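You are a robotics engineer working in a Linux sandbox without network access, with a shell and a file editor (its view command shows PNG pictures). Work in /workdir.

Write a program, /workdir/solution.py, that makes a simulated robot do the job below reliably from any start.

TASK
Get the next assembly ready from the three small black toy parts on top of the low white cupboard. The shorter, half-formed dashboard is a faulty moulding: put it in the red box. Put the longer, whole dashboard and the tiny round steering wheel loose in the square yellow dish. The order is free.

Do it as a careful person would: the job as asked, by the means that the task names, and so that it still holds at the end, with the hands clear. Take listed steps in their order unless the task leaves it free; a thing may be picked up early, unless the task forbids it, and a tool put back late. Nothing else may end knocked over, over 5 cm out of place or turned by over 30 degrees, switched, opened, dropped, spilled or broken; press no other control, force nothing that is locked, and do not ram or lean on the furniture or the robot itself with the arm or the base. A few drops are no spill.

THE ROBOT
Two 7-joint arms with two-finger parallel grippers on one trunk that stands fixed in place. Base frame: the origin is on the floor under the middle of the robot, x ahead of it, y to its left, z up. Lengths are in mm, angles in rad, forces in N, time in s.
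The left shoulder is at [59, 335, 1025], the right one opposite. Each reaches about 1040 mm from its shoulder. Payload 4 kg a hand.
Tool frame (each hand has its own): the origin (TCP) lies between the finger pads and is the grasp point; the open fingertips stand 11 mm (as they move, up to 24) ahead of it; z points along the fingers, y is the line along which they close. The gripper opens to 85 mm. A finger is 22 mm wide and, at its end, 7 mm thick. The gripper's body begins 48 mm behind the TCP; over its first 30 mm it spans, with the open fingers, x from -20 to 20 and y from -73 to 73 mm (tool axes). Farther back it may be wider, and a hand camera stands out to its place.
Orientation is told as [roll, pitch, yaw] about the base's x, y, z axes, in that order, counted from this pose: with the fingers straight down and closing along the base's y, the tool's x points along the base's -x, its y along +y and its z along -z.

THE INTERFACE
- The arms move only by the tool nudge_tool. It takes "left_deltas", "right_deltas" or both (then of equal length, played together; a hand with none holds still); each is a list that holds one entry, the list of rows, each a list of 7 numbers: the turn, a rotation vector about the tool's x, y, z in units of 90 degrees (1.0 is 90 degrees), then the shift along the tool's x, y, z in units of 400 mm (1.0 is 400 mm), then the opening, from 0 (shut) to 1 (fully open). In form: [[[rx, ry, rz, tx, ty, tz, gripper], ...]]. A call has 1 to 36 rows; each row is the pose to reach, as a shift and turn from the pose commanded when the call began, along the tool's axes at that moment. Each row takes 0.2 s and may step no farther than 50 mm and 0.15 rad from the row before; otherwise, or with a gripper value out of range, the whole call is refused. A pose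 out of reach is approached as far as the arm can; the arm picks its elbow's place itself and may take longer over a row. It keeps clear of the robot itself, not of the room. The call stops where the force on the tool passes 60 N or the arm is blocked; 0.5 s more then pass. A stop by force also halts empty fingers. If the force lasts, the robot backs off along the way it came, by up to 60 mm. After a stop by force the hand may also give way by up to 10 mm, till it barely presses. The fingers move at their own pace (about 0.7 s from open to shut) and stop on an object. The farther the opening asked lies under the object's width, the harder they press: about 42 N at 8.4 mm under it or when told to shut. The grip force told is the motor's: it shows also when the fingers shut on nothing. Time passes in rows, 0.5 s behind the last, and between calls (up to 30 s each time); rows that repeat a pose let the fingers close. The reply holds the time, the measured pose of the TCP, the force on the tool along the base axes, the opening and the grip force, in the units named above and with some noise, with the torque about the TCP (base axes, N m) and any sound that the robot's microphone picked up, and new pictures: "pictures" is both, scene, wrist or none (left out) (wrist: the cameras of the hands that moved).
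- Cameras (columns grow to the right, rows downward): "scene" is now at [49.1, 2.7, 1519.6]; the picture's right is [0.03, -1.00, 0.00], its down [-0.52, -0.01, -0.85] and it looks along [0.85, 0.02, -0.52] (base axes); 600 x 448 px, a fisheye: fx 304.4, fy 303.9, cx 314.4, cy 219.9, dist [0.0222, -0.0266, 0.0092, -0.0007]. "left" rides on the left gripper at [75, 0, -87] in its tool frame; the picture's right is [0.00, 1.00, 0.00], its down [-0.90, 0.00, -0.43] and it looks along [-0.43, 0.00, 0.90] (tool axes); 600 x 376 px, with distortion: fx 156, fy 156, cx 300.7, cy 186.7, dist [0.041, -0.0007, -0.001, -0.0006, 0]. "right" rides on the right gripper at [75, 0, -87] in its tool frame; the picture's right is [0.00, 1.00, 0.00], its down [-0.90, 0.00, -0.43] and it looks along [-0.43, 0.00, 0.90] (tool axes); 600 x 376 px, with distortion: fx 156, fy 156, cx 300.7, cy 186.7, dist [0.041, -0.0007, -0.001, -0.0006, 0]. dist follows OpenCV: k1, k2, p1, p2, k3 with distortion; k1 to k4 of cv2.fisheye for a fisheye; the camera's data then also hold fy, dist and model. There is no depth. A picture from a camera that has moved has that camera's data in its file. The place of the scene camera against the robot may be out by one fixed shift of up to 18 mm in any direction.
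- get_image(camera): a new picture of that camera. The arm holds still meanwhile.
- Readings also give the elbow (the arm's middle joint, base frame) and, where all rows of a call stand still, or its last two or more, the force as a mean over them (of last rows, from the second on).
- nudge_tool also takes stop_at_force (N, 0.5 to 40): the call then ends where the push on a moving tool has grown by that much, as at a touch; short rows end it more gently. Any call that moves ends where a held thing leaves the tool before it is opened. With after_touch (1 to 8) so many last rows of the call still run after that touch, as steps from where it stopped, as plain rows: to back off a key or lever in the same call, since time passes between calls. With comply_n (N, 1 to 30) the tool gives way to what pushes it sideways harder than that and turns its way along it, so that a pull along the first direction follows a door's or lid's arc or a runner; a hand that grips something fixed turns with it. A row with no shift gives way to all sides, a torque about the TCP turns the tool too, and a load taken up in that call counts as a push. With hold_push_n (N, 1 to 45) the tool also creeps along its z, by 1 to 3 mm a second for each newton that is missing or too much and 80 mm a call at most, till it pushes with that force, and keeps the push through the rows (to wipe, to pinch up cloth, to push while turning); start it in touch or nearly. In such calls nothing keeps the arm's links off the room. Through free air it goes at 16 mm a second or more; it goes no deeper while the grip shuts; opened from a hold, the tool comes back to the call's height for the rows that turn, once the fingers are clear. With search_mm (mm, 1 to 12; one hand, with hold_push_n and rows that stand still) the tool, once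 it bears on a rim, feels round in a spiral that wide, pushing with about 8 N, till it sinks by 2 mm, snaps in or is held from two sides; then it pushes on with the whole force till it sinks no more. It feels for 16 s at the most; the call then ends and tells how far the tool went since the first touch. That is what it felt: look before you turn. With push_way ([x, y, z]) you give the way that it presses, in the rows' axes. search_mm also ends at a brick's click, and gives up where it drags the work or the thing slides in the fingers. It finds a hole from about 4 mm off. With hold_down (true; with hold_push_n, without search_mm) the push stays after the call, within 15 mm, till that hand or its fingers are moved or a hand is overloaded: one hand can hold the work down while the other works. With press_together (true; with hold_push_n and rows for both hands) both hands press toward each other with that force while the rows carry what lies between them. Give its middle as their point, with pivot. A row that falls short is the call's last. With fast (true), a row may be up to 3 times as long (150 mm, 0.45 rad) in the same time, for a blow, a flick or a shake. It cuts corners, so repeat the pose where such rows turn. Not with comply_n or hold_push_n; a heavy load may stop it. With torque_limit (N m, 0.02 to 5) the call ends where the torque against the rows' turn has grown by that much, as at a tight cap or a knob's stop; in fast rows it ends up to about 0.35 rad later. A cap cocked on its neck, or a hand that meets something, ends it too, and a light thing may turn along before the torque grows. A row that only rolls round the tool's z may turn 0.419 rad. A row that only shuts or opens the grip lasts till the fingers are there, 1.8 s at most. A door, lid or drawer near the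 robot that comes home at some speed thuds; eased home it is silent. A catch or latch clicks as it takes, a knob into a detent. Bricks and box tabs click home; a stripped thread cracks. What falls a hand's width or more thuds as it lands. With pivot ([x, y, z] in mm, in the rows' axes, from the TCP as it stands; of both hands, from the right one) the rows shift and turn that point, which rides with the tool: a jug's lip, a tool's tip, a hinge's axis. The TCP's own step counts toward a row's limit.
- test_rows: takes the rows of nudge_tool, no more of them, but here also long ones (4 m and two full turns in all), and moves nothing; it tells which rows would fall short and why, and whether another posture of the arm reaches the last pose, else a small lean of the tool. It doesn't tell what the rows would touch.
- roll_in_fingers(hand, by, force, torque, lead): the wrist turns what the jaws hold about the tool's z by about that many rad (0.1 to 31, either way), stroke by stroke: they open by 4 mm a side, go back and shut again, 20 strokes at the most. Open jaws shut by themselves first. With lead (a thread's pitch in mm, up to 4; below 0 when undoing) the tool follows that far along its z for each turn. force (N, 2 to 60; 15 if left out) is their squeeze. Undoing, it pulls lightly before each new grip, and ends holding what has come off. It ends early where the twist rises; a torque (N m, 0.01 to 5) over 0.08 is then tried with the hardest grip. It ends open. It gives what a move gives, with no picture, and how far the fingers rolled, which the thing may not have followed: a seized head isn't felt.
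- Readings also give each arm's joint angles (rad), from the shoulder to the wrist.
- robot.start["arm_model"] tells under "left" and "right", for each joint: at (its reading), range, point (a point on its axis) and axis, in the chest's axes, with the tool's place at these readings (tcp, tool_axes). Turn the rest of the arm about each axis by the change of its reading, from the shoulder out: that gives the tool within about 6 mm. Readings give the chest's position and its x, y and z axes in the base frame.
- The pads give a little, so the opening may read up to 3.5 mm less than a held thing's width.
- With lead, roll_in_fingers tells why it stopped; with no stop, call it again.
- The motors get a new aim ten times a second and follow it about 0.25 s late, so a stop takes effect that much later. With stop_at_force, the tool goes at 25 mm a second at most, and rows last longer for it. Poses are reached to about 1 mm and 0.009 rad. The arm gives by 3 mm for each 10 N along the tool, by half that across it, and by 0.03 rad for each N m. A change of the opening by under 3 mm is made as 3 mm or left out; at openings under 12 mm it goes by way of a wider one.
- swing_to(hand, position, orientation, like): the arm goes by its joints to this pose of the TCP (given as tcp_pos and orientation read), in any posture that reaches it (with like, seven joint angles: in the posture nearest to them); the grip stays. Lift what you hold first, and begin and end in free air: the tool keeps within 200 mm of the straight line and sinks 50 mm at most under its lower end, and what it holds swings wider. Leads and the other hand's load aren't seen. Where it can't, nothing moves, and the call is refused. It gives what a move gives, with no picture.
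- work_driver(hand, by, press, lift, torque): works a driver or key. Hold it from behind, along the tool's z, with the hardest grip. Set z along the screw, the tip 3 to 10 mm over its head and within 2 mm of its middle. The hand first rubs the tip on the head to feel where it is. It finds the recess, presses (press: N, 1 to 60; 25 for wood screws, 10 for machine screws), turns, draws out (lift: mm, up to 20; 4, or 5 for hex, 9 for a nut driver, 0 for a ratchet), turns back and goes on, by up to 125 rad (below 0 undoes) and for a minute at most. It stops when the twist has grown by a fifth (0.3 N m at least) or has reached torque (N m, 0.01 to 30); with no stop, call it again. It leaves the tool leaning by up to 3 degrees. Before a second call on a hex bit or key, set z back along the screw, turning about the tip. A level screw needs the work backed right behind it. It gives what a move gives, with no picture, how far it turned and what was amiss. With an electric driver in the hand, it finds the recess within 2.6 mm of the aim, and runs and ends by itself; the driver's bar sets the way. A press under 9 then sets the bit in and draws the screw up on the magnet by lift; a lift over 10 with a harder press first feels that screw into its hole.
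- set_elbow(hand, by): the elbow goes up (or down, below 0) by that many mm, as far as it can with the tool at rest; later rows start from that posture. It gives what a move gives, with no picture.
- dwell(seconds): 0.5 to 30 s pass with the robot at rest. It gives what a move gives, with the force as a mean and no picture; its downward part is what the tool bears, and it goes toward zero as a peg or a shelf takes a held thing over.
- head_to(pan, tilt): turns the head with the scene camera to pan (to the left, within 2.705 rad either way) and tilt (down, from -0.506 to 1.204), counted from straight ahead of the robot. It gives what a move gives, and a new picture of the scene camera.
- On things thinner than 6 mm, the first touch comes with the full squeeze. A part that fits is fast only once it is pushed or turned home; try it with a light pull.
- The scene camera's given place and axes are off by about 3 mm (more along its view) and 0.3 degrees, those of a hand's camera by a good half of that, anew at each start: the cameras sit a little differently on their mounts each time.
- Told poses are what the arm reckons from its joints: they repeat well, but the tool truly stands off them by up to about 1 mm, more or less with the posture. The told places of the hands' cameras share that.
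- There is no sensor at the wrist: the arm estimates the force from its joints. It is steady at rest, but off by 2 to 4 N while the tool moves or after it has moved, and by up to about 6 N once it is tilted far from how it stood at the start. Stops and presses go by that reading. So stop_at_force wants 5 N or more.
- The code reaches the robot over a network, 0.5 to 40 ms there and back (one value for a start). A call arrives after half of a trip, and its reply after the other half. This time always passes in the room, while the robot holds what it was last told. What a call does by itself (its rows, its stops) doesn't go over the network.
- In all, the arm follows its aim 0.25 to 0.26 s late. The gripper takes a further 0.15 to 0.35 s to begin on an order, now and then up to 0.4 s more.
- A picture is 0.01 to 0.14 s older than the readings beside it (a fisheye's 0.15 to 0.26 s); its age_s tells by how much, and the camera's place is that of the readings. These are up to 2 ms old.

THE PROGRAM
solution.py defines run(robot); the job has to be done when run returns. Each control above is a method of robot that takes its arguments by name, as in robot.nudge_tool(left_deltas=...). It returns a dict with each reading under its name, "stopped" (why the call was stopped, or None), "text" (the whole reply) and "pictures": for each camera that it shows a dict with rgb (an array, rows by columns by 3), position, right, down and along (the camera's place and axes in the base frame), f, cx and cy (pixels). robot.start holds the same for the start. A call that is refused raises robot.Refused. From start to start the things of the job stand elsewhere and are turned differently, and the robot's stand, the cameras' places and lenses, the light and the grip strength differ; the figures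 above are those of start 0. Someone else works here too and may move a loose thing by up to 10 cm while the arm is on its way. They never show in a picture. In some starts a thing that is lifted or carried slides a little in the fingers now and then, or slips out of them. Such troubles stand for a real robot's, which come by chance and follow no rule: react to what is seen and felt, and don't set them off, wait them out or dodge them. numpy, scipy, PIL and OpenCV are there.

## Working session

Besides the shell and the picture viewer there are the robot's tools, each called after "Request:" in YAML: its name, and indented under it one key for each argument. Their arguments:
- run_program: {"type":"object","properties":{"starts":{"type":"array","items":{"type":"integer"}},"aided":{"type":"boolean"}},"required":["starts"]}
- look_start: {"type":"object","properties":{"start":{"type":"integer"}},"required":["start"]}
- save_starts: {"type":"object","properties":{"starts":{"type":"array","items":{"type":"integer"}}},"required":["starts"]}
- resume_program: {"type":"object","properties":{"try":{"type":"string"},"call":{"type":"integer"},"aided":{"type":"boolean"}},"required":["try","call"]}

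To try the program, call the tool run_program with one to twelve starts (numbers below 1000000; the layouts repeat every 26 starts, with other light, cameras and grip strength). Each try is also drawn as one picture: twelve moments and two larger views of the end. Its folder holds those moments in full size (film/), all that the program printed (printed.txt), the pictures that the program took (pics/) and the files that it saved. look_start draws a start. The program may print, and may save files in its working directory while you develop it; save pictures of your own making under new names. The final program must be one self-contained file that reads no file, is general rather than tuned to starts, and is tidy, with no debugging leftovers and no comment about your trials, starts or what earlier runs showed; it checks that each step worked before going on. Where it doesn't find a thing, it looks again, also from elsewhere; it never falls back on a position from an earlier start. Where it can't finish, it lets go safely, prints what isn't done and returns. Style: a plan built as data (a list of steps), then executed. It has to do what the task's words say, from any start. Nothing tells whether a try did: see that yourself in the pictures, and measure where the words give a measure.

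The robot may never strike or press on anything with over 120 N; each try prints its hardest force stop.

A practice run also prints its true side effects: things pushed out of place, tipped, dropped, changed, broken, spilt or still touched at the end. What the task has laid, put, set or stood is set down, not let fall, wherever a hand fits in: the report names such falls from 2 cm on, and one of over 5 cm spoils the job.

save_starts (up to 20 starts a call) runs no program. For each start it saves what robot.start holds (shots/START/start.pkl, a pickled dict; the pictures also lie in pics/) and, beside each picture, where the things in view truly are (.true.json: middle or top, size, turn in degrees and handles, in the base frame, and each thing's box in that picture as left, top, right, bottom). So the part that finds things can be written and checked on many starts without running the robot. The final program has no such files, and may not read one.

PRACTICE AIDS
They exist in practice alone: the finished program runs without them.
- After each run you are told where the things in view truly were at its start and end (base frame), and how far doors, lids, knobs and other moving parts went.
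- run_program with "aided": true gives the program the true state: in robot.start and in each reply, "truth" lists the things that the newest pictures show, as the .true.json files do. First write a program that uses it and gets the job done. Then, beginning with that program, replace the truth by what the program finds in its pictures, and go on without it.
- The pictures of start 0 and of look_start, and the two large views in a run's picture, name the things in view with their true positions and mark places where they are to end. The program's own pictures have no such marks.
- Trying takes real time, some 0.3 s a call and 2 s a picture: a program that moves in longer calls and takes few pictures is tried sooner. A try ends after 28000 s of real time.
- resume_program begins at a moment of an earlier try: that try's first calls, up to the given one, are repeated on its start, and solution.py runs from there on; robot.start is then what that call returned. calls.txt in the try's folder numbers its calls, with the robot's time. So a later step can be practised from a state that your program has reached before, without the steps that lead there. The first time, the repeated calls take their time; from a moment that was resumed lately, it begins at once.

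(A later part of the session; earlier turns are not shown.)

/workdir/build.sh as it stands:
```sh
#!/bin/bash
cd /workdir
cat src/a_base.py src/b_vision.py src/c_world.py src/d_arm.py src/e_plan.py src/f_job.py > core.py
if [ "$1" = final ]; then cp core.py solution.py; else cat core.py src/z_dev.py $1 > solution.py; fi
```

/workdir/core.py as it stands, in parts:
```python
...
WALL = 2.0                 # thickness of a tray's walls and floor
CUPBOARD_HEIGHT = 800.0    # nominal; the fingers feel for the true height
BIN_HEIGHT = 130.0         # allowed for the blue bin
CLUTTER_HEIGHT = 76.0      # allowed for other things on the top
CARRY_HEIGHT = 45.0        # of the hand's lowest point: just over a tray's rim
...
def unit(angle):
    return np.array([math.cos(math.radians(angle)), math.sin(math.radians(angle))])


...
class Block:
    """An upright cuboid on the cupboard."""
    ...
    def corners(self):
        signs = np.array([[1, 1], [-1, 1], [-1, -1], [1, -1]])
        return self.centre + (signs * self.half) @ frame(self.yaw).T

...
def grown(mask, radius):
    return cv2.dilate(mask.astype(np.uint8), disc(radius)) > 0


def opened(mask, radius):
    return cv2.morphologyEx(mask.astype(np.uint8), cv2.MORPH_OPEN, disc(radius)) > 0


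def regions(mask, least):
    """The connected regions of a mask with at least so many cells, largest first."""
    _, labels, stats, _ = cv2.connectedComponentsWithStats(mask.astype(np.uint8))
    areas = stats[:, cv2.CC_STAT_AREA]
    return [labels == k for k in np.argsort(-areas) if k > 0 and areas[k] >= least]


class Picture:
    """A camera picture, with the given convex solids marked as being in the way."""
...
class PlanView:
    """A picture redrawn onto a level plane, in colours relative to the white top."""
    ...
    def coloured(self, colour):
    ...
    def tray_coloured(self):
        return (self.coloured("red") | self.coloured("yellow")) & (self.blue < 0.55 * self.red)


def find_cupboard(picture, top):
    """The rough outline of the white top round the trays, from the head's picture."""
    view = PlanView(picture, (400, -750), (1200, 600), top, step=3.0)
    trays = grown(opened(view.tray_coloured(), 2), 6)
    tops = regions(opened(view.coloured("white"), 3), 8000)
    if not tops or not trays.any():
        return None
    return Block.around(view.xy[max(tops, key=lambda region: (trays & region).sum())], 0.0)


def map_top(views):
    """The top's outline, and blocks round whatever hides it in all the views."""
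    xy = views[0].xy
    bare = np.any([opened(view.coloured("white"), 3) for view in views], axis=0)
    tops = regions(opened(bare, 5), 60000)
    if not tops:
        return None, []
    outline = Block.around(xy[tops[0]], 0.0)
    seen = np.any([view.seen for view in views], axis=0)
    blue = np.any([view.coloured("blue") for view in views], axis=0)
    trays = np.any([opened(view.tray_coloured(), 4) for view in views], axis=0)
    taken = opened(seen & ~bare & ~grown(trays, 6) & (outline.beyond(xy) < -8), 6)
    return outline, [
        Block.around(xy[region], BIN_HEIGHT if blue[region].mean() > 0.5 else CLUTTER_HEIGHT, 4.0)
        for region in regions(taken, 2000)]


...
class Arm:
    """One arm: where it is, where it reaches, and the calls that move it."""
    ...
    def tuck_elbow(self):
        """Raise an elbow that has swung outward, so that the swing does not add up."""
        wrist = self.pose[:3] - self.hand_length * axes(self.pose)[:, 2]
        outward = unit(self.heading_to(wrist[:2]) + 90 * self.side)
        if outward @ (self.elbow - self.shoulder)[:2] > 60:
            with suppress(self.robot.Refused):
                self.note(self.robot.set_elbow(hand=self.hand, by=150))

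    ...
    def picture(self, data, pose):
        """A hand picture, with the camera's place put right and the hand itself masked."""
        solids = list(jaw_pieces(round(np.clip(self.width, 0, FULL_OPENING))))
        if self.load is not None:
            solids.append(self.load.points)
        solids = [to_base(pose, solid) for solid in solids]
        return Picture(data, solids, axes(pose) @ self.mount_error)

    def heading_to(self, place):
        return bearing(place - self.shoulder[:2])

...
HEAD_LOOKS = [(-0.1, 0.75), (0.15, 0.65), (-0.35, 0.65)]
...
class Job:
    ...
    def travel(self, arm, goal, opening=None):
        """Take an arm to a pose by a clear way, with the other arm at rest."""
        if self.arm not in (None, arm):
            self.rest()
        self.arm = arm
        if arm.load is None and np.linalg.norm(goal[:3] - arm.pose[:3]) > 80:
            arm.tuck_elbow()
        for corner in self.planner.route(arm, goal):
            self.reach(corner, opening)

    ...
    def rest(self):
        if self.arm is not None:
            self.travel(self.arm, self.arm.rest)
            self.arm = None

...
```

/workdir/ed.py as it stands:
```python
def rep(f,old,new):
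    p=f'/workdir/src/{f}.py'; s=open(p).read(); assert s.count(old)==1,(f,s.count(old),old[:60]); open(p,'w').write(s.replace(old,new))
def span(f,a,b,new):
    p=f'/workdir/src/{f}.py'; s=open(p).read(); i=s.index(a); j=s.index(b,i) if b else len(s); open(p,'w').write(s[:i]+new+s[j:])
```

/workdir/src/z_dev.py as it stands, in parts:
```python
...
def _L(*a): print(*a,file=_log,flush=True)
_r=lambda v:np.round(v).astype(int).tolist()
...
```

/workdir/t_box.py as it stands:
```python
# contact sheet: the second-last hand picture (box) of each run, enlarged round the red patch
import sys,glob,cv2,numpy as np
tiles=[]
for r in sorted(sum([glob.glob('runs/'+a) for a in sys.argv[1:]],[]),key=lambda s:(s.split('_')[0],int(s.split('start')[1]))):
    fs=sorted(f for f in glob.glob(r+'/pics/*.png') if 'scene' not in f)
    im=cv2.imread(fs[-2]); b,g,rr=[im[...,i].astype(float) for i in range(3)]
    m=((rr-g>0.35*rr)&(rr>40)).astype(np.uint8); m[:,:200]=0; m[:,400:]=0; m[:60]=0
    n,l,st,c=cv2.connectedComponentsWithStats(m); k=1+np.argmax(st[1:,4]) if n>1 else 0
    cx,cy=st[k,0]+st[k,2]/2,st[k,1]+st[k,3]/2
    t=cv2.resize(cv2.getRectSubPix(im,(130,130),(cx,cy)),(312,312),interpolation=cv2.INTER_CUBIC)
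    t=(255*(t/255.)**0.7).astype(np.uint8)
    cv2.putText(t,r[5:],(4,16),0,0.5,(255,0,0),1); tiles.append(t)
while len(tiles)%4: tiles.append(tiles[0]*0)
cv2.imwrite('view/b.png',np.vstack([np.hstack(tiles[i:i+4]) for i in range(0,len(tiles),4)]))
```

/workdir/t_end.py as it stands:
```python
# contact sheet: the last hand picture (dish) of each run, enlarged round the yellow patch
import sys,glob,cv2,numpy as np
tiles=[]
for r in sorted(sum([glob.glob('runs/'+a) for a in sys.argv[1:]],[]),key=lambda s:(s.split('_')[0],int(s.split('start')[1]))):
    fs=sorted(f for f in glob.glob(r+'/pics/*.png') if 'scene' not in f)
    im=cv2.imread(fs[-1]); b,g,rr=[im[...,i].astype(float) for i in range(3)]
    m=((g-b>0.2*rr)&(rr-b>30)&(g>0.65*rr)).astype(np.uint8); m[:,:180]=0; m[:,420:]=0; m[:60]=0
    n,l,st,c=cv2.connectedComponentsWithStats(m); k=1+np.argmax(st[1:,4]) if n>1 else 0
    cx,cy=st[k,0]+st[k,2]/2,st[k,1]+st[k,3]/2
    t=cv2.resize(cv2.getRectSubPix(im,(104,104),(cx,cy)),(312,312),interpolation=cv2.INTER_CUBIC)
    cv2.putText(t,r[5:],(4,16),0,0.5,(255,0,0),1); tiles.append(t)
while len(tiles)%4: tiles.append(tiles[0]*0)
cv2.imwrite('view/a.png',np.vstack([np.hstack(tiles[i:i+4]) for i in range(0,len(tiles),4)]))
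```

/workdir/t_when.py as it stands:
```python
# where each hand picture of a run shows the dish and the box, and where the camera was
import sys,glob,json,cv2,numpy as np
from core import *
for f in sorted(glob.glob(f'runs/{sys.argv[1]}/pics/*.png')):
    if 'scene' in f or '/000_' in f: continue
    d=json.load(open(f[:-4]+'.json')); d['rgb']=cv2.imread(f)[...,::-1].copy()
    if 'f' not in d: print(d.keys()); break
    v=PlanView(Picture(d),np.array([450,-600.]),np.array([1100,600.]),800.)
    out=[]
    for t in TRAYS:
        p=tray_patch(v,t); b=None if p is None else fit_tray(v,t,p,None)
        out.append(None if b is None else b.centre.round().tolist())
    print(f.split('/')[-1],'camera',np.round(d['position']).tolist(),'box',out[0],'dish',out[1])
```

```bash
cd /workdir && python3 t_end.py '025*' && python3 t_box.py '025*' && python3 -c "
import cv2,numpy as np
a=cv2.imread('view/a.png');b=cv2.imread('view/b.png')
cv2.imwrite('view/c.png',cv2.resize(np.hstack([a,b]),None,fx=0.7,fy=0.7,interpolation=cv2.INTER_AREA))"; python3 t_when.py 025_start551517; md5sum solution.py core.py; grep -nE "open\(|pickle|truth|import " solution.py
```

```text
009_left.png camera [785.0, -7.0, 1114.0] box [867.0, -14.0] dish None
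012_left.png camera [854.0, -26.0, 1083.0] box [867.0, -15.0] dish None
014_left.png camera [862.0, -109.0, 1106.0] box None dish None
020_right.png camera [831.0, -307.0, 1118.0] box None dish None
022_right.png camera [890.0, -310.0, 1104.0] box [862.0, -12.0] dish None
024_right.png camera [906.0, -241.0, 1117.0] box [861.0, -12.0] dish None
034_right.png camera [854.0, -283.0, 999.0] box [862.0, -12.0] dish None
037_right.png camera [848.0, -249.0, 993.0] box None dish None
039_right.png camera [837.0, -291.0, 983.0] box None dish None
042_right.png camera [879.0, -235.0, 1004.0] box [861.0, -14.0] dish None
044_right.png camera [748.0, -232.0, 1004.0] box [862.0, -12.0] dish [621.0, -40.0]
046_right.png camera [861.0, -108.0, 1002.0] box [861.0, -14.0] dish None
049_right.png camera [748.0, -100.0, 1004.0] box [862.0, -13.0] dish [619.0, -40.0]
051_right.png camera [834.0, -26.0, 1001.0] box [860.0, -14.0] dish None
054_right.png camera [602.0, -234.0, 1004.0] box None dish [620.0, -40.0]
056_right.png camera [558.0, -18.0, 1004.0] box None dish [619.0, -41.0]
059_right.png camera [606.0, -8.0, 955.0] box None dish [620.0, -41.0]
067_right.png camera [708.0, -59.0, 958.0] box None dish [619.0, -41.0]
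074_right.png camera [636.0, -56.0, 1004.0] box None dish [620.0, -41.0]
077_right.png camera [642.0, -160.0, 1004.0] box None dish [620.0, -40.0]
079_right.png camera [676.0, -162.0, 958.0] box None dish [619.0, -40.0]
087_right.png camera [679.0, -83.0, 957.0] box None dish [621.0, -41.0]
094_right.png camera [617.0, -36.0, 1004.0] box None dish [620.0, -41.0]
097_right.png camera [720.0, -68.0, 1004.0] box [862.0, -14.0] dish [618.0, -41.0]
099_right.png camera [699.0, -74.0, 982.0] box [862.0, -14.0] dish [619.0, -39.0]
106_right.png camera [876.0, -7.0, 991.0] box [860.0, -14.0] dish None
114_right.png camera [845.0, -43.0, 1002.0] box [860.0, -15.0] dish [619.0, -41.0]
116_right.png camera [837.0, -38.0, 1001.0] box [860.0, -15.0] dish [619.0, -41.0]
118_right.png camera [622.0, -42.0, 1004.0] box None dish [620.0, -41.0]
3d665691d4261ffa0cd9185124b9ccb9  solution.py
3d665691d4261ffa0cd9185124b9ccb9  core.py
11:import itertools
12:import math
13:from contextlib import contextmanager, suppress
14:from dataclasses import dataclass, replace
15:from functools import cached_property, lru_cache
17:import cv2
18:import numpy as np
19:from scipy.optimize import least_squares
20:from scipy.spatial import KDTree
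21:from scipy.spatial.transform import Rotation
```

View /workdir/view/c.png

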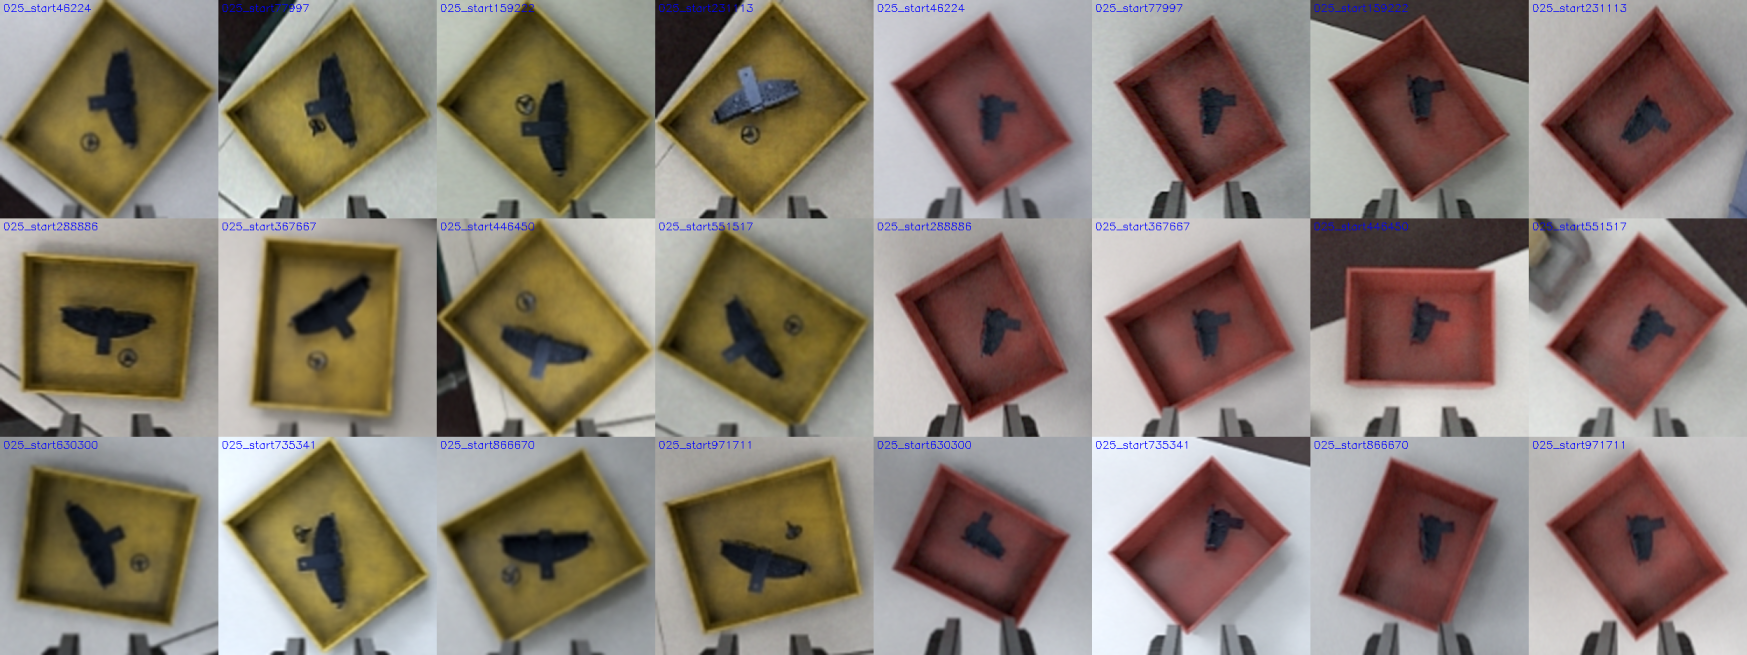

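```bash
cd /workdir && cat > t_head.py <<'EOF'
import sys,glob,json,cv2,numpy as np
from core import *
def load(f):
    d=json.load(open(f[:-4]+'.json')); d['rgb']=cv2.imread(f)[...,::-1].copy(); return d
def scene(r): return [f for f in sorted(glob.glob(r+'/pics/*scene.png')) if '/000_' not in f]
if __name__=='__main__':
    r='runs/'+sys.argv[1]; f=scene(r)[0]; p=Picture(load(f))
    v=PlanView(p,(400,-750),(1200,600),800.,step=3.0); o=find_cupboard(p,800.)
    print(o)
    rgb=np.clip(np.dstack([v.blue,v.green,v.red])*200,0,255).astype(np.uint8)
    m=rgb.copy(); m[opened(v.coloured('white'),3)]=(0,200,0)
    cv2.polylines(m,[np.round((o.corners()-v.xy[0,0])/3).astype(np.int32)],True,(0,0,255),1)
    cv2.imwrite('view/a.png',np.hstack([cv2.copyMakeBorder(cv2.imread(f),0,2,0,0,0),rgb,m]))
EOF
python3 t_head.py 025_start551517
python3 - <<'EOF'
import sys; sys.path.insert(0,'/workdir')
import os; os.chdir('/workdir')
from t_head import *
for r in sorted(glob.glob('runs/*')):
    s=scene(r)
    if not s or r<'runs/010': continue
    o=find_cupboard(Picture(load(s[0])),800.)
    h=sorted(o.half.round()) if o else None
    if o is None or abs(h[0]-210)>25 or abs(h[1]-400)>30: print(r,None if o is None else (o.centre.round(),h,round(o.yaw)))
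EOF
```

```text
Block(centre=array([ 789.99993896, -256.5       ]), yaw=0.0, half=array([389.99993896, 493.49993896]), height=0.0)
runs/010_start0 (array([680., -58.]), [np.float64(248.0), np.float64(396.0)], 1)
runs/012_start104 (array([686., -51.]), [np.float64(244.0), np.float64(396.0)], 90)
runs/012_start105 (array([704., -47.]), [np.float64(268.0), np.float64(394.0)], 0)
runs/012_start108 (array([ 672., -108.]), [np.float64(244.0), np.float64(393.0)], 0)
runs/012_start110 (array([ 734., -162.]), [np.float64(247.0), np.float64(393.0)], 90)
runs/014_start121 (array([ 716., -156.]), [np.float64(236.0), np.float64(393.0)], 90)
runs/014_start123 (array([ 794., -156.]), [np.float64(256.0), np.float64(396.0)], 0)
runs/014_start124 (array([798., -64.]), [np.float64(238.0), np.float64(394.0)], 90)
runs/014_start125 (array([ 816., -162.]), [np.float64(239.0), np.float64(399.0)], 1)
runs/015_start123456 (array([676., -54.]), [np.float64(258.0), np.float64(390.0)], 90)
runs/015_start128 (array([699., -69.]), [np.float64(283.0), np.float64(396.0)], 90)
runs/015_start987654 (array([740., -60.]), [np.float64(238.0), np.float64(396.0)], 0)
runs/016_start128 (array([699., -69.]), [np.float64(283.0), np.float64(396.0)], 90)
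runs/016_start149 (array([ 798., -147.]), [np.float64(260.0), np.float64(399.0)], 90)
runs/017_start513 (array([ 746., -162.]), [np.float64(286.0), np.float64(396.0)], 90)
runs/017_start929 (array([ 785., -168.]), [np.float64(247.0), np.float64(398.0)], 1)
runs/018_start2600 (array([ 740., -212.]), [np.float64(340.0), np.float64(538.0)], 90)
runs/018_start2601 (array([721., -46.]), [np.float64(279.0), np.float64(394.0)], 90)
runs/018_start2604 (array([715., -93.]), [np.float64(237.0), np.float64(399.0)], 90)
runs/019_start2604 (array([715., -93.]), [np.float64(237.0), np.float64(399.0)], 90)
runs/020_start2604 (array([715., -93.]), [np.float64(237.0), np.float64(399.0)], 90)
runs/021_start2612 (array([752., -64.]), [np.float64(298.0), np.float64(398.0)], 90)
runs/021_start2618 (array([700., -64.]), [np.float64(261.0), np.float64(392.0)], 90)
runs/021_start2621 (array([ 764., -165.]), [np.float64(278.0), np.float64(396.0)], 90)
runs/021_start2622 (array([ 688., -114.]), [np.float64(288.0), np.float64(393.0)], 90)
runs/022_start112347 (array([750., -64.]), [np.float64(241.0), np.float64(396.0)], 90)
runs/022_start182029 (array([661., -50.]), [np.float64(261.0), np.float64(392.0)], 90)
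runs/022_start312031 (array([ 702., -148.]), [np.float64(236.0), np.float64(394.0)], 90)
runs/022_start80600 (array([ 755., -203.]), [np.float64(355.0), np.float64(547.0)], 0)
runs/022_start814147 (array([ 748., -252.]), [np.float64(348.0), np.float64(498.0)], 0)
runs/023_start273016 (array([ 697., -104.]), [np.float64(243.0), np.float64(394.0)], 90)
runs/023_start41610 (array([ 774., -225.]), [np.float64(374.0), np.float64(525.0)], 90)
runs/023_start455018 (array([722., -60.]), [np.float64(262.0), np.float64(396.0)], 90)
runs/023_start702020 (array([776., -76.]), [np.float64(267.0), np.float64(397.0)], 89)
runs/023_start910021 (array([ 739., -166.]), [np.float64(279.0), np.float64(395.0)], 1)
runs/025_start231113 (array([ 694., -250.]), [np.float64(294.0), np.float64(499.0)], 0)
runs/025_start288886 (array([689., -60.]), [np.float64(241.0), np.float64(395.0)], 1)
runs/025_start446450 (array([ 683., -109.]), [np.float64(251.0), np.float64(398.0)], 0)
runs/025_start551517 (array([ 790., -256.]), [np.float64(390.0), np.float64(493.0)], 0)
runs/025_start630300 (array([725., -26.]), [np.float64(254.0), np.float64(402.0)], 10)
runs/025_start77997 (array([ 760., -156.]), [np.float64(237.0), np.float64(393.0)], 90)
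runs/025_start971711 (array([712., -42.]), [np.float64(273.0), np.float64(393.0)], 90)
```

View /workdir/view/a.png

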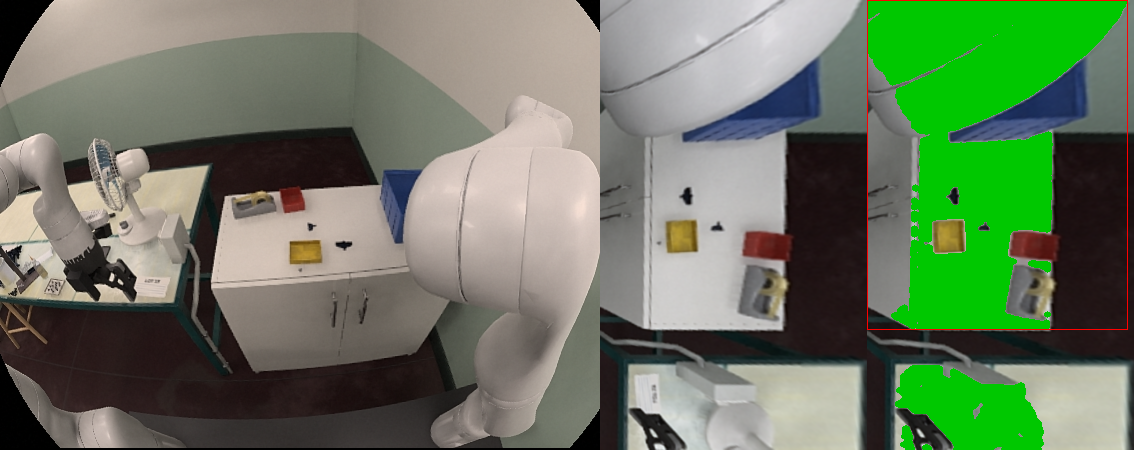

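```bash
cd /workdir && python3 - <<'EOF'
from t_head import *
import re
E=[]
for f in sorted(glob.glob('runs/0[12]*/log.txt')):
    L=[l for l in open(f) if l.startswith('  mv')][:4]
    if len(L)==4: E.append([f.split('/')[1]]+[eval(re.search(r'el (\[.*?\])',L[k]).group(1)) for k in (1,3)])
print(len(E)); print('left y',np.percentile([e[1][1] for e in E],[0,5,25,50,75,95,100]),'right y',np.percentile([e[2][1] for e in E],[0,5,25,50,75,95,100]))
print(sorted(E,key=lambda e:-e[2][1])[:5])
R=['018_start2600','022_start80600','022_start814147','023_start41610','025_start231113','025_start630300']
T=[cv2.resize(cv2.imread(scene('runs/'+r)[0]),(420,314),interpolation=cv2.INTER_AREA) for r in R]
cv2.imwrite('view/a.png',np.vstack([np.hstack(T[:3]),np.hstack(T[3:])]))
import pickle
S=[pickle.load(open(f,'rb')) for f in sorted(glob.glob('shots/*/start.pkl'))]
for h in ('left','right'): print(h,'start elbow y',np.percentile([s[h+'_elbow'][1] for s in S],[0,25,50,75,100]),'tcp',np.min([s[h+'_tcp_pos'] for s in S],0),np.max([s[h+'_tcp_pos'] for s in S],0))
EOF
```

```text
69
left y [185.  300.8 311.  320.  325.  328.  340. ] right y [-380.  -351.8 -323.  -316.  -299.  -259.6 -168. ]
[['017_start513', [31, 327, 1445], [87, -168, 1412]], ['015_start129', [30, 328, 1445], [52, -238, 1435]], ['016_start149', [31, 315, 1444], [46, -252, 1438]], ['016_start141', [32, 315, 1444], [45, -256, 1439]], ['012_start107', [30, 321, 1444], [42, -265, 1440]]]
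left start elbow y [310.    330.675 350.    380.9   491.1  ] tcp [ 355.1  106.  1045.9] [ 507.6  279.9 1153.5]
right start elbow y [-496.    -415.925 -369.55  -343.25  -296.9  ] tcp [ 354.1 -287.  1047.7] [ 507.8  -99.  1155. ]
```

View /workdir/view/a.png

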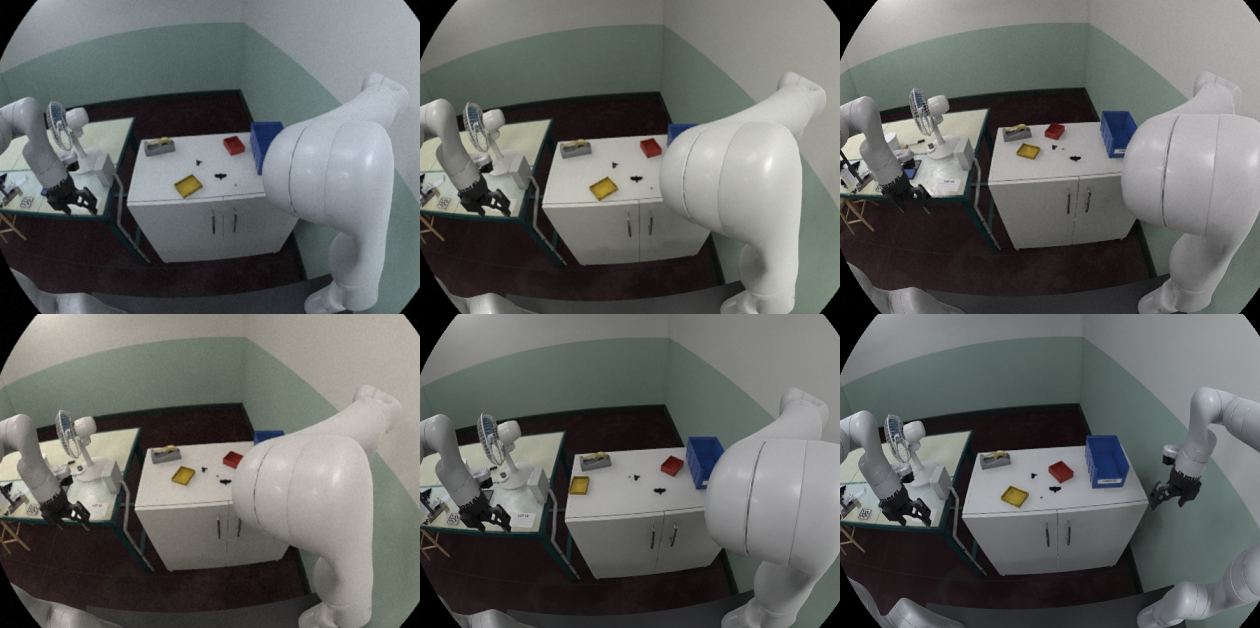

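```bash
cd /workdir && cat > /tmp/e2.py <<'EOF'
import sys; sys.path.insert(0,'/workdir')
from ed import *
rep('a_base','''CUPBOARD_HEIGHT = 800.0    # nominal; the fingers feel for the true height
''','''CUPBOARD_HEIGHT = 800.0    # nominal; the fingers feel for the true height
CUPBOARD_TOP = (420, 800)  # nominal depth and width; the hand cameras map the true outline
''')
span('b_vision','def find_cupboard','def map_top','''def find_cupboard(picture, top):
    """The rough outline of the white top round the trays, from the head's picture.

    It is placed by its left half, where no white wall adjoins it.
    """
    view = PlanView(picture, (400, -750), (1200, 600), top, step=3.0)
    trays = grown(opened(view.tray_coloured(), 2), 6)
    tops = regions(opened(view.coloured("white"), 3), 8000)
    if not tops or not trays.any():
        return None
    cells = view.xy[max(tops, key=lambda region: (trays & region).sum())]
    half = np.array(CUPBOARD_TOP) / 2
    left_half = cells[cells[:, 1] > cells[:, 1].max() - half[1]]
    return Block(left_half.max(axis=0) - half, 0.0, half, 0.0)


''')
EOF
cp -r src /workdir/view/src_v021 && python3 /tmp/e2.py && cat src/a_base.py src/b_vision.py src/c_world.py src/d_arm.py src/e_plan.py src/f_job.py > core.py && cat > t_head2.py <<'EOF'
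from t_head import *
import importlib.util
sp=importlib.util.spec_from_file_location('old','view/solution_v021.py'); old=importlib.util.module_from_spec(sp); sys.modules['old']=old; sp.loader.exec_module(old)
def truth(s):
    for c in ['scene','left','right']:
        for t in json.load(open(f'shots/{s%26}/pics/000_{c}.true.json'))['things']:
            if t['name']=='bare toy dashboard': return np.array(t['centre'][:2])+[93+210,3]
E=[]
for r in sorted(glob.glob('runs/*')):
    s=scene(r)
    if not s or r<'runs/010': continue
    t=truth(int(r.split('start')[1])); d=load(s[0]); e=[]
    for m in (old.find_cupboard(old.Picture(d),800.),find_cupboard(Picture(d),800.)):
        e+=list(np.array([m.corners()[:,0].max(),m.centre[1]])-t)
    E.append(e)
    if np.abs(e).max()>30: print(r,np.round(e))
print(len(E)); print(np.percentile(E,[0,5,50,95,100],axis=0).round())
EOF
python3 t_head2.py
```

```text
runs/011_start66 [ 39.   2.  -3. -14.]
runs/015_start129 [ 6. 37.  6.  9.]
runs/018_start2600 [ 141. -152.   -3.  -13.]
runs/022_start80600 [ 171. -143.  -21.    5.]
runs/022_start814147 [ 56. -92.  -4.   6.]
runs/023_start41610 [ 157. -115.   -8.   10.]
runs/025_start231113 [ 48. -90. -18.   9.]
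runs/025_start551517 [240. -96.  12.  -3.]
runs/025_start630300 [104.  34.   6.  14.]
129
[[ -29. -152.  -29.  -20.]
 [ -19.  -15.  -22.  -14.]
 [  -2.    4.   -3.    0.]
 [  45.   21.   12.   16.]
 [ 240.   37.   24.   22.]]
```

```bash
cd /workdir && cat > /tmp/e3.py <<'EOF'
import sys; sys.path.insert(0,'/workdir')
from ed import *
rep('b_vision','''    It is placed by its left half, where no white wall adjoins it.
''','''    It is placed by its left half, since the white right arm can blend into the other.
''')
rep('d_arm','''        """Raise an elbow that has swung outward, so that the swing does not add up."""
''','''        """Raise an elbow that has swung to a side, so that the swing does not add up."""
''')
rep('d_arm','''        outward = unit(self.heading_to(wrist[:2]) + 90 * self.side)
        if outward @ (self.elbow - self.shoulder)[:2] > 60:
''','''        aside = unit(self.heading_to(wrist[:2]) + 90)
        if abs(aside @ (self.elbow - self.shoulder)[:2]) > 60:
''')
rep('f_job','''        self.rest()
        for pan, tilt in HEAD_LOOKS:
''','''        self.rest()
        for arm in self.arms:
            arm.tuck_elbow()
        for pan, tilt in HEAD_LOOKS:
''')
EOF
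python3 /tmp/e3.py && cat >> src/z_dev.py <<'EOF'
_tk=Arm.tuck_elbow
def _tuck(s):
    b=s.elbow.copy(); _tk(s)
    if np.any(b!=s.elbow): _L('tuck',s.hand[0],_r(b),'->',_r(s.elbow),'q',s.robot.last[s.hand+'_joint angles'],s.robot.last['stopped'])
Arm.tuck_elbow=_tuck
EOF
./build.sh
```

```text
(no output)
```

Request:
run_program:
  starts: [41610,551517,80600,231113]
  aided: true

```text
start 41610: the program ran to its end; ended at 133 s after 79 calls; force stops 0; side effects: none; picture: runs/026_start41610/film.png
truly, at the start (base frame, mm): half-moulded toy dashboard middle [782.0, -23.0, 807.0], turned 0.0 degrees; red reject box middle [817.0, -172.0, 817.0], turned -130.0 degrees; bare toy dashboard middle [687.0, -113.0, 806.0], turned -89.0 degrees; yellow weighing dish middle [746.0, 78.0, 810.0], turned -28.0 degrees
truly, at the end (base frame, mm): half-moulded toy dashboard middle [815.0, -183.0, 809.0], turned 4.0 degrees; red reject box middle [817.0, -172.0, 817.0], turned -130.0 degrees; bare toy dashboard middle [741.0, 60.0, 808.0], turned -24.0 degrees; yellow weighing dish middle [746.0, 78.0, 810.0], turned -28.0 degrees; toy steering wheel middle [739.0, 96.0, 805.0], turned -166.0 degrees; lot card middle [610.0, 510.0, 761.0], turned -94.0 degrees
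truly, parts that move: left supply cupboard door turns from 0 (shut) to 108 (open) degrees: 0 at the start, 0 to 0 on the way, 0 at the end; right supply cupboard door turns from 0 (shut) to 108 (open) degrees: 0 at the start, 0 to 0 on the way, 0 at the end
Done: every part was seen lying in its place.
clock 133.1 pics 20 elbow [-430, 1187]

start 551517: the program ran to its end; ended at 133 s after 82 calls; force stops 0; side effects: none; picture: runs/026_start551517/film.png
truly, at the start (base frame, mm): red reject box middle [863.0, -14.0, 817.0], turned -173.0 degrees; bare toy dashboard middle [637.0, -163.0, 806.0], turned -89.0 degrees; yellow weighing dish middle [622.0, -41.0, 810.0], turned -94.0 degrees; parts bin middle [740.0, -400.0, 862.0], turned -93.0 degrees
truly, at the end (base frame, mm): half-moulded toy dashboard middle [872.0, -21.0, 809.0], turned 29.0 degrees; red reject box middle [862.0, -14.0, 817.0], turned -173.0 degrees; bare toy dashboard middle [608.0, -38.0, 808.0], turned -121.0 degrees; yellow weighing dish middle [622.0, -41.0, 810.0], turned -94.0 degrees; lot card middle [560.0, 460.0, 761.0], turned -94.0 degrees
truly, parts that move: left supply cupboard door turns from 0 (shut) to 108 (open) degrees: 0 at the start, 0 to 0 on the way, 0 at the end; right supply cupboard door turns from 0 (shut) to 108 (open) degrees: 0 at the start, 0 to 0 on the way, 0 at the end
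Done: every part was seen lying in its place.
clock 132.5 pics 20 elbow [-481, 1176]

start 80600: the program ran to its end; ended at 128 s after 81 calls; force stops 0; side effects: none; picture: runs/026_start80600/film.png
truly, at the start (base frame, mm): half-moulded toy dashboard middle [732.0, 27.0, 807.0], turned 0.0 degrees; red reject box middle [821.0, -145.0, 817.0], turned -163.0 degrees; bare toy dashboard middle [637.0, -63.0, 806.0], turned -89.0 degrees; yellow weighing dish middle [597.0, 79.0, 810.0], turned 124.0 degrees; parts bin middle [740.0, -300.0, 862.0], turned -93.0 degrees
truly, at the end (base frame, mm): half-moulded toy dashboard middle [824.0, -154.0, 809.0], turned -26.0 degrees; red reject box middle [822.0, -146.0, 817.0], turned -163.0 degrees; bare toy dashboard middle [597.0, 76.0, 808.0], turned -56.0 degrees; yellow weighing dish middle [597.0, 79.0, 810.0], turned 124.0 degrees; toy steering wheel middle [590.0, 59.0, 807.0], turned 5.0 degrees; lot card middle [560.0, 560.0, 761.0], turned -94.0 degrees
truly, parts that move: right supply cupboard door turns from 0 (shut) to 108 (open) degrees: 0 at the start, 0 to 0 on the way, 0 at the end; left supply cupboard door turns from 0 (shut) to 108 (open) degrees: 0 at the start, 0 to 0 on the way, 0 at the end
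Done: every part was seen lying in its place.
clock 128.3 pics 20 elbow [-476, 1204]

start 231113: the program ran to its end; ended at 173 s after 89 calls; force stops 0; side effects: none; picture: runs/026_start231113/film.png
truly, at the start (base frame, mm): half-moulded toy dashboard middle [732.0, -73.0, 807.0], turned 0.0 degrees; red reject box middle [779.0, -245.0, 817.0], turned -42.0 degrees; bare toy dashboard middle [637.0, -163.0, 806.0], turned -89.0 degrees; yellow weighing dish middle [704.0, 190.0, 810.0], turned 174.0 degrees; parts bin middle [740.0, -400.0, 862.0], turned -93.0 degrees
truly, at the end (base frame, mm): half-moulded toy dashboard middle [775.0, -250.0, 809.0], turned -28.0 degrees; red reject box middle [779.0, -245.0, 817.0], turned -42.0 degrees; bare toy dashboard middle [709.0, 206.0, 808.0], turned 153.0 degrees; yellow weighing dish middle [704.0, 190.0, 810.0], turned 174.0 degrees; toy steering wheel middle [690.0, 187.0, 805.0], turned -152.0 degrees; lot card middle [560.0, 460.0, 761.0], turned -94.0 degrees
truly, parts that move: left supply cupboard door turns from 0 (shut) to 108 (open) degrees: 0 at the start, 0 to 0 on the way, 0 at the end; right supply cupboard door turns from 0 (shut) to 108 (open) degrees: 0 at the start, 0 to 0 on the way, 0 at the end
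Done: every part was seen lying in its place.
clock 172.8 pics 21 elbow [-488, 1190]
```

```bash
cd /workdir && for r in runs/026_*; do echo $r; sed -n '3,4p' $r/log.txt | cut -c1-130; grep tuck $r/log.txt; done; python3 - <<'EOF'
from t_head import *
T=[cv2.resize(cv2.imread(scene(r)[0]),(360,269),interpolation=cv2.INTER_AREA) for r in sorted(glob.glob('runs/026_*'))]
cv2.imwrite('view/a.png',np.hstack(T))
EOF
```

```text
runs/026_start231113
  mv r [330, -360, 1050, 90, 0, 0] err [0.1, 0.0, -0.1] 0.3 w 85.1 F [0, 1, -1] q6 1.314 el [42, -258, 1439] 
  mv r [330, -360, 1050, 0, 0, 0] err [-0.1, 0.4, 0.2] 0.2 w 85.1 F [0, 0, 0] q6 1.494 el [123, -125, 1387] 
tuck r [123, -125, 1387] -> [41, -267, 1440] q [-1.41, -0.143, -1.117, 1.894, -0.131, 1.314, 0.332] None
tuck l [264, 310, 1392] -> [251, 291, 1398] q [0.229, 0.487, -0.367, 1.347, 0.204, 1.162, -0.155] None
tuck r [41, -267, 1440] -> [41, -266, 1440] q [-1.41, -0.145, -1.114, 1.894, -0.134, 1.312, 0.333] None
tuck r [256, -421, 1386] -> [222, -357, 1412] q [-0.126, 0.408, -0.529, 1.501, 0.239, 1.121, -0.199] None
tuck r [273, -326, 1388] -> [264, -304, 1392] q [0.155, 0.513, -0.232, 1.508, 0.246, 0.531, -0.19] None
runs/026_start41610
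  mv r [330, -360, 1050, 90, 0, 0] err [0.1, 0.0, -0.5] 0.3 w 85.1 F [1, 2, 0] q6 1.325 el [48, -249, 1438] 
  mv r [330, -360, 1050, 0, 0, 0] err [0.4, 0.3, 0.3] 0.4 w 85.1 F [2, 2, 0] q6 1.546 el [145, -104, 1369] 
tuck r [145, -104, 1369] -> [29, -318, 1444] q [-0.569, -0.072, -0.422, 1.908, -0.024, 1.299, 0.154] None
tuck r [283, -329, 1382] -> [273, -308, 1387] q [0.129, 0.539, -0.286, 1.244, 0.168, 1.203, -0.115] None
runs/026_start551517
  mv r [330, -360, 1050, 90, 0, 0] err [0.4, 0.5, 0.5] 0.4 w 85.1 F [1, 1, 0] q6 1.314 el [41, -260, 1439] 
  mv r [330, -360, 1050, 0, 0, 0] err [0.2, -0.8, -0.1] 0.3 w 85.1 F [0, 0, 0] q6 1.484 el [120, -129, 1390] 
tuck r [120, -129, 1390] -> [51, -241, 1436] q [-1.571, -0.197, -1.197, 1.892, -0.192, 1.332, 0.424] None
tuck l [284, 289, 1379] -> [271, 269, 1384] q [0.305, 0.552, -0.26, 1.222, 0.157, 1.208, -0.11] None
tuck r [51, -241, 1436] -> [41, -272, 1441] q [-1.391, -0.129, -1.107, 1.894, -0.122, 1.312, 0.318] None
tuck r [276, -420, 1375] -> [227, -298, 1410] q [0.22, 0.417, 0.026, 1.424, -0.014, 1.129, 0.012] None
runs/026_start80600
  mv r [330, -360, 1050, 90, 0, 0] err [0.0, 0.5, 0.1] 0.1 w 85.1 F [0, 1, 0] q6 1.325 el [47, -244, 1437] 
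  mv r [330, -360, 1050, 0, 0, 0] err [0.2, -0.6, 0.0] 0.1 w 85.1 F [-1, 0, 0] q6 1.541 el [144, -107, 1372] 
tuck r [144, -107, 1372] -> [50, -239, 1436] q [-1.566, -0.204, -1.19, 1.894, -0.195, 1.33, 0.435] None
tuck l [293, 292, 1373] -> [281, 270, 1378] q [0.29, 0.579, -0.215, 1.391, 0.215, 0.578, -0.157] None
tuck r [50, -239, 1436] -> [40, -271, 1441] q [-1.384, -0.134, -1.098, 1.894, -0.124, 1.309, 0.326] None
tuck r [294, -378, 1372] -> [236, -297, 1406] q [0.22, 0.443, -0.274, 1.403, 0.138, 1.14, -0.105] None
```

View /workdir/view/a.png

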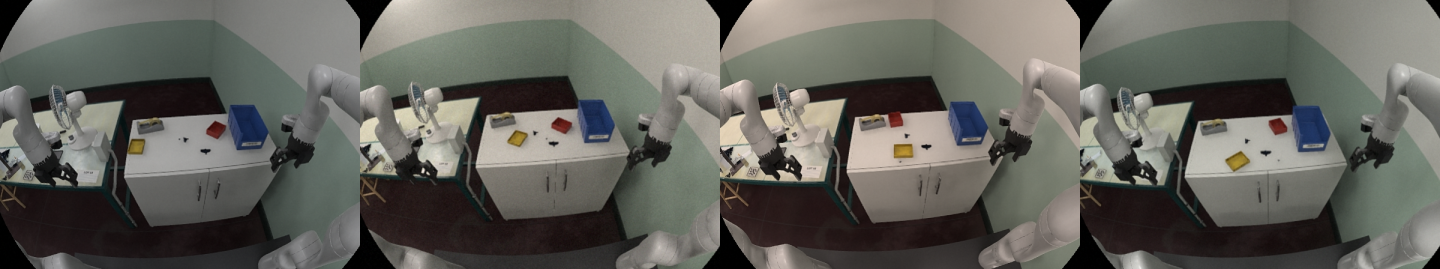

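```bash
cd /workdir && cat > t_count.py <<'EOF'
import sys,glob,collections
C=collections.defaultdict(list)
for r in sorted(sum([glob.glob('runs/'+a) for a in sys.argv[1:]],[])):
    C[open(r+'/calls.txt').read().count('get_image')].append(r.split('/')[1].replace('_start',':'))
for k in sorted(C): print(k,len(C[k]),C[k] if k>20 else '')
EOF
python3 t_count.py '018*' '021*' '022*' '023*' '025*'; ./build.sh final; md5sum solution.py; awk 'length>100' solution.py | wc -l; diff view/solution_v021.py solution.py
```

```text
20 49 
21 9 ['018:2608', '018:2609', '021:2613', '021:2614', '022:312031', '022:39024', '022:525259', '022:650008', '025:971711']
28 1 ['018:2604']
29 1 ['025:551517']
7dd21d4660ba7779ec6e4e1d480d69a3  solution.py
0
59a60
> CUPBOARD_TOP = (420, 800)  # nominal depth and width; the hand cameras map the true outline
409c410,413
<     """The rough outline of the white top round the trays, from the head's picture."""
---
>     """The rough outline of the white top round the trays, from the head's picture.
> 
>     It is placed by its left half, since the white right arm can blend into the other.
>     """
415c419,422
<     return Block.around(view.xy[max(tops, key=lambda region: (trays & region).sum())], 0.0)
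---
>     cells = view.xy[max(tops, key=lambda region: (trays & region).sum())]
>     half = np.array(CUPBOARD_TOP) / 2
>     left_half = cells[cells[:, 1] > cells[:, 1].max() - half[1]]
>     return Block(left_half.max(axis=0) - half, 0.0, half, 0.0)
807c814
<         """Raise an elbow that has swung outward, so that the swing does not add up."""
---
>         """Raise an elbow that has swung to a side, so that the swing does not add up."""
809,810c816,817
<         outward = unit(self.heading_to(wrist[:2]) + 90 * self.side)
<         if outward @ (self.elbow - self.shoulder)[:2] > 60:
---
>         aside = unit(self.heading_to(wrist[:2]) + 90)
>         if abs(aside @ (self.elbow - self.shoulder)[:2]) > 60:
1271a1279,1280
>         for arm in self.arms:
>             arm.tuck_elbow()
```

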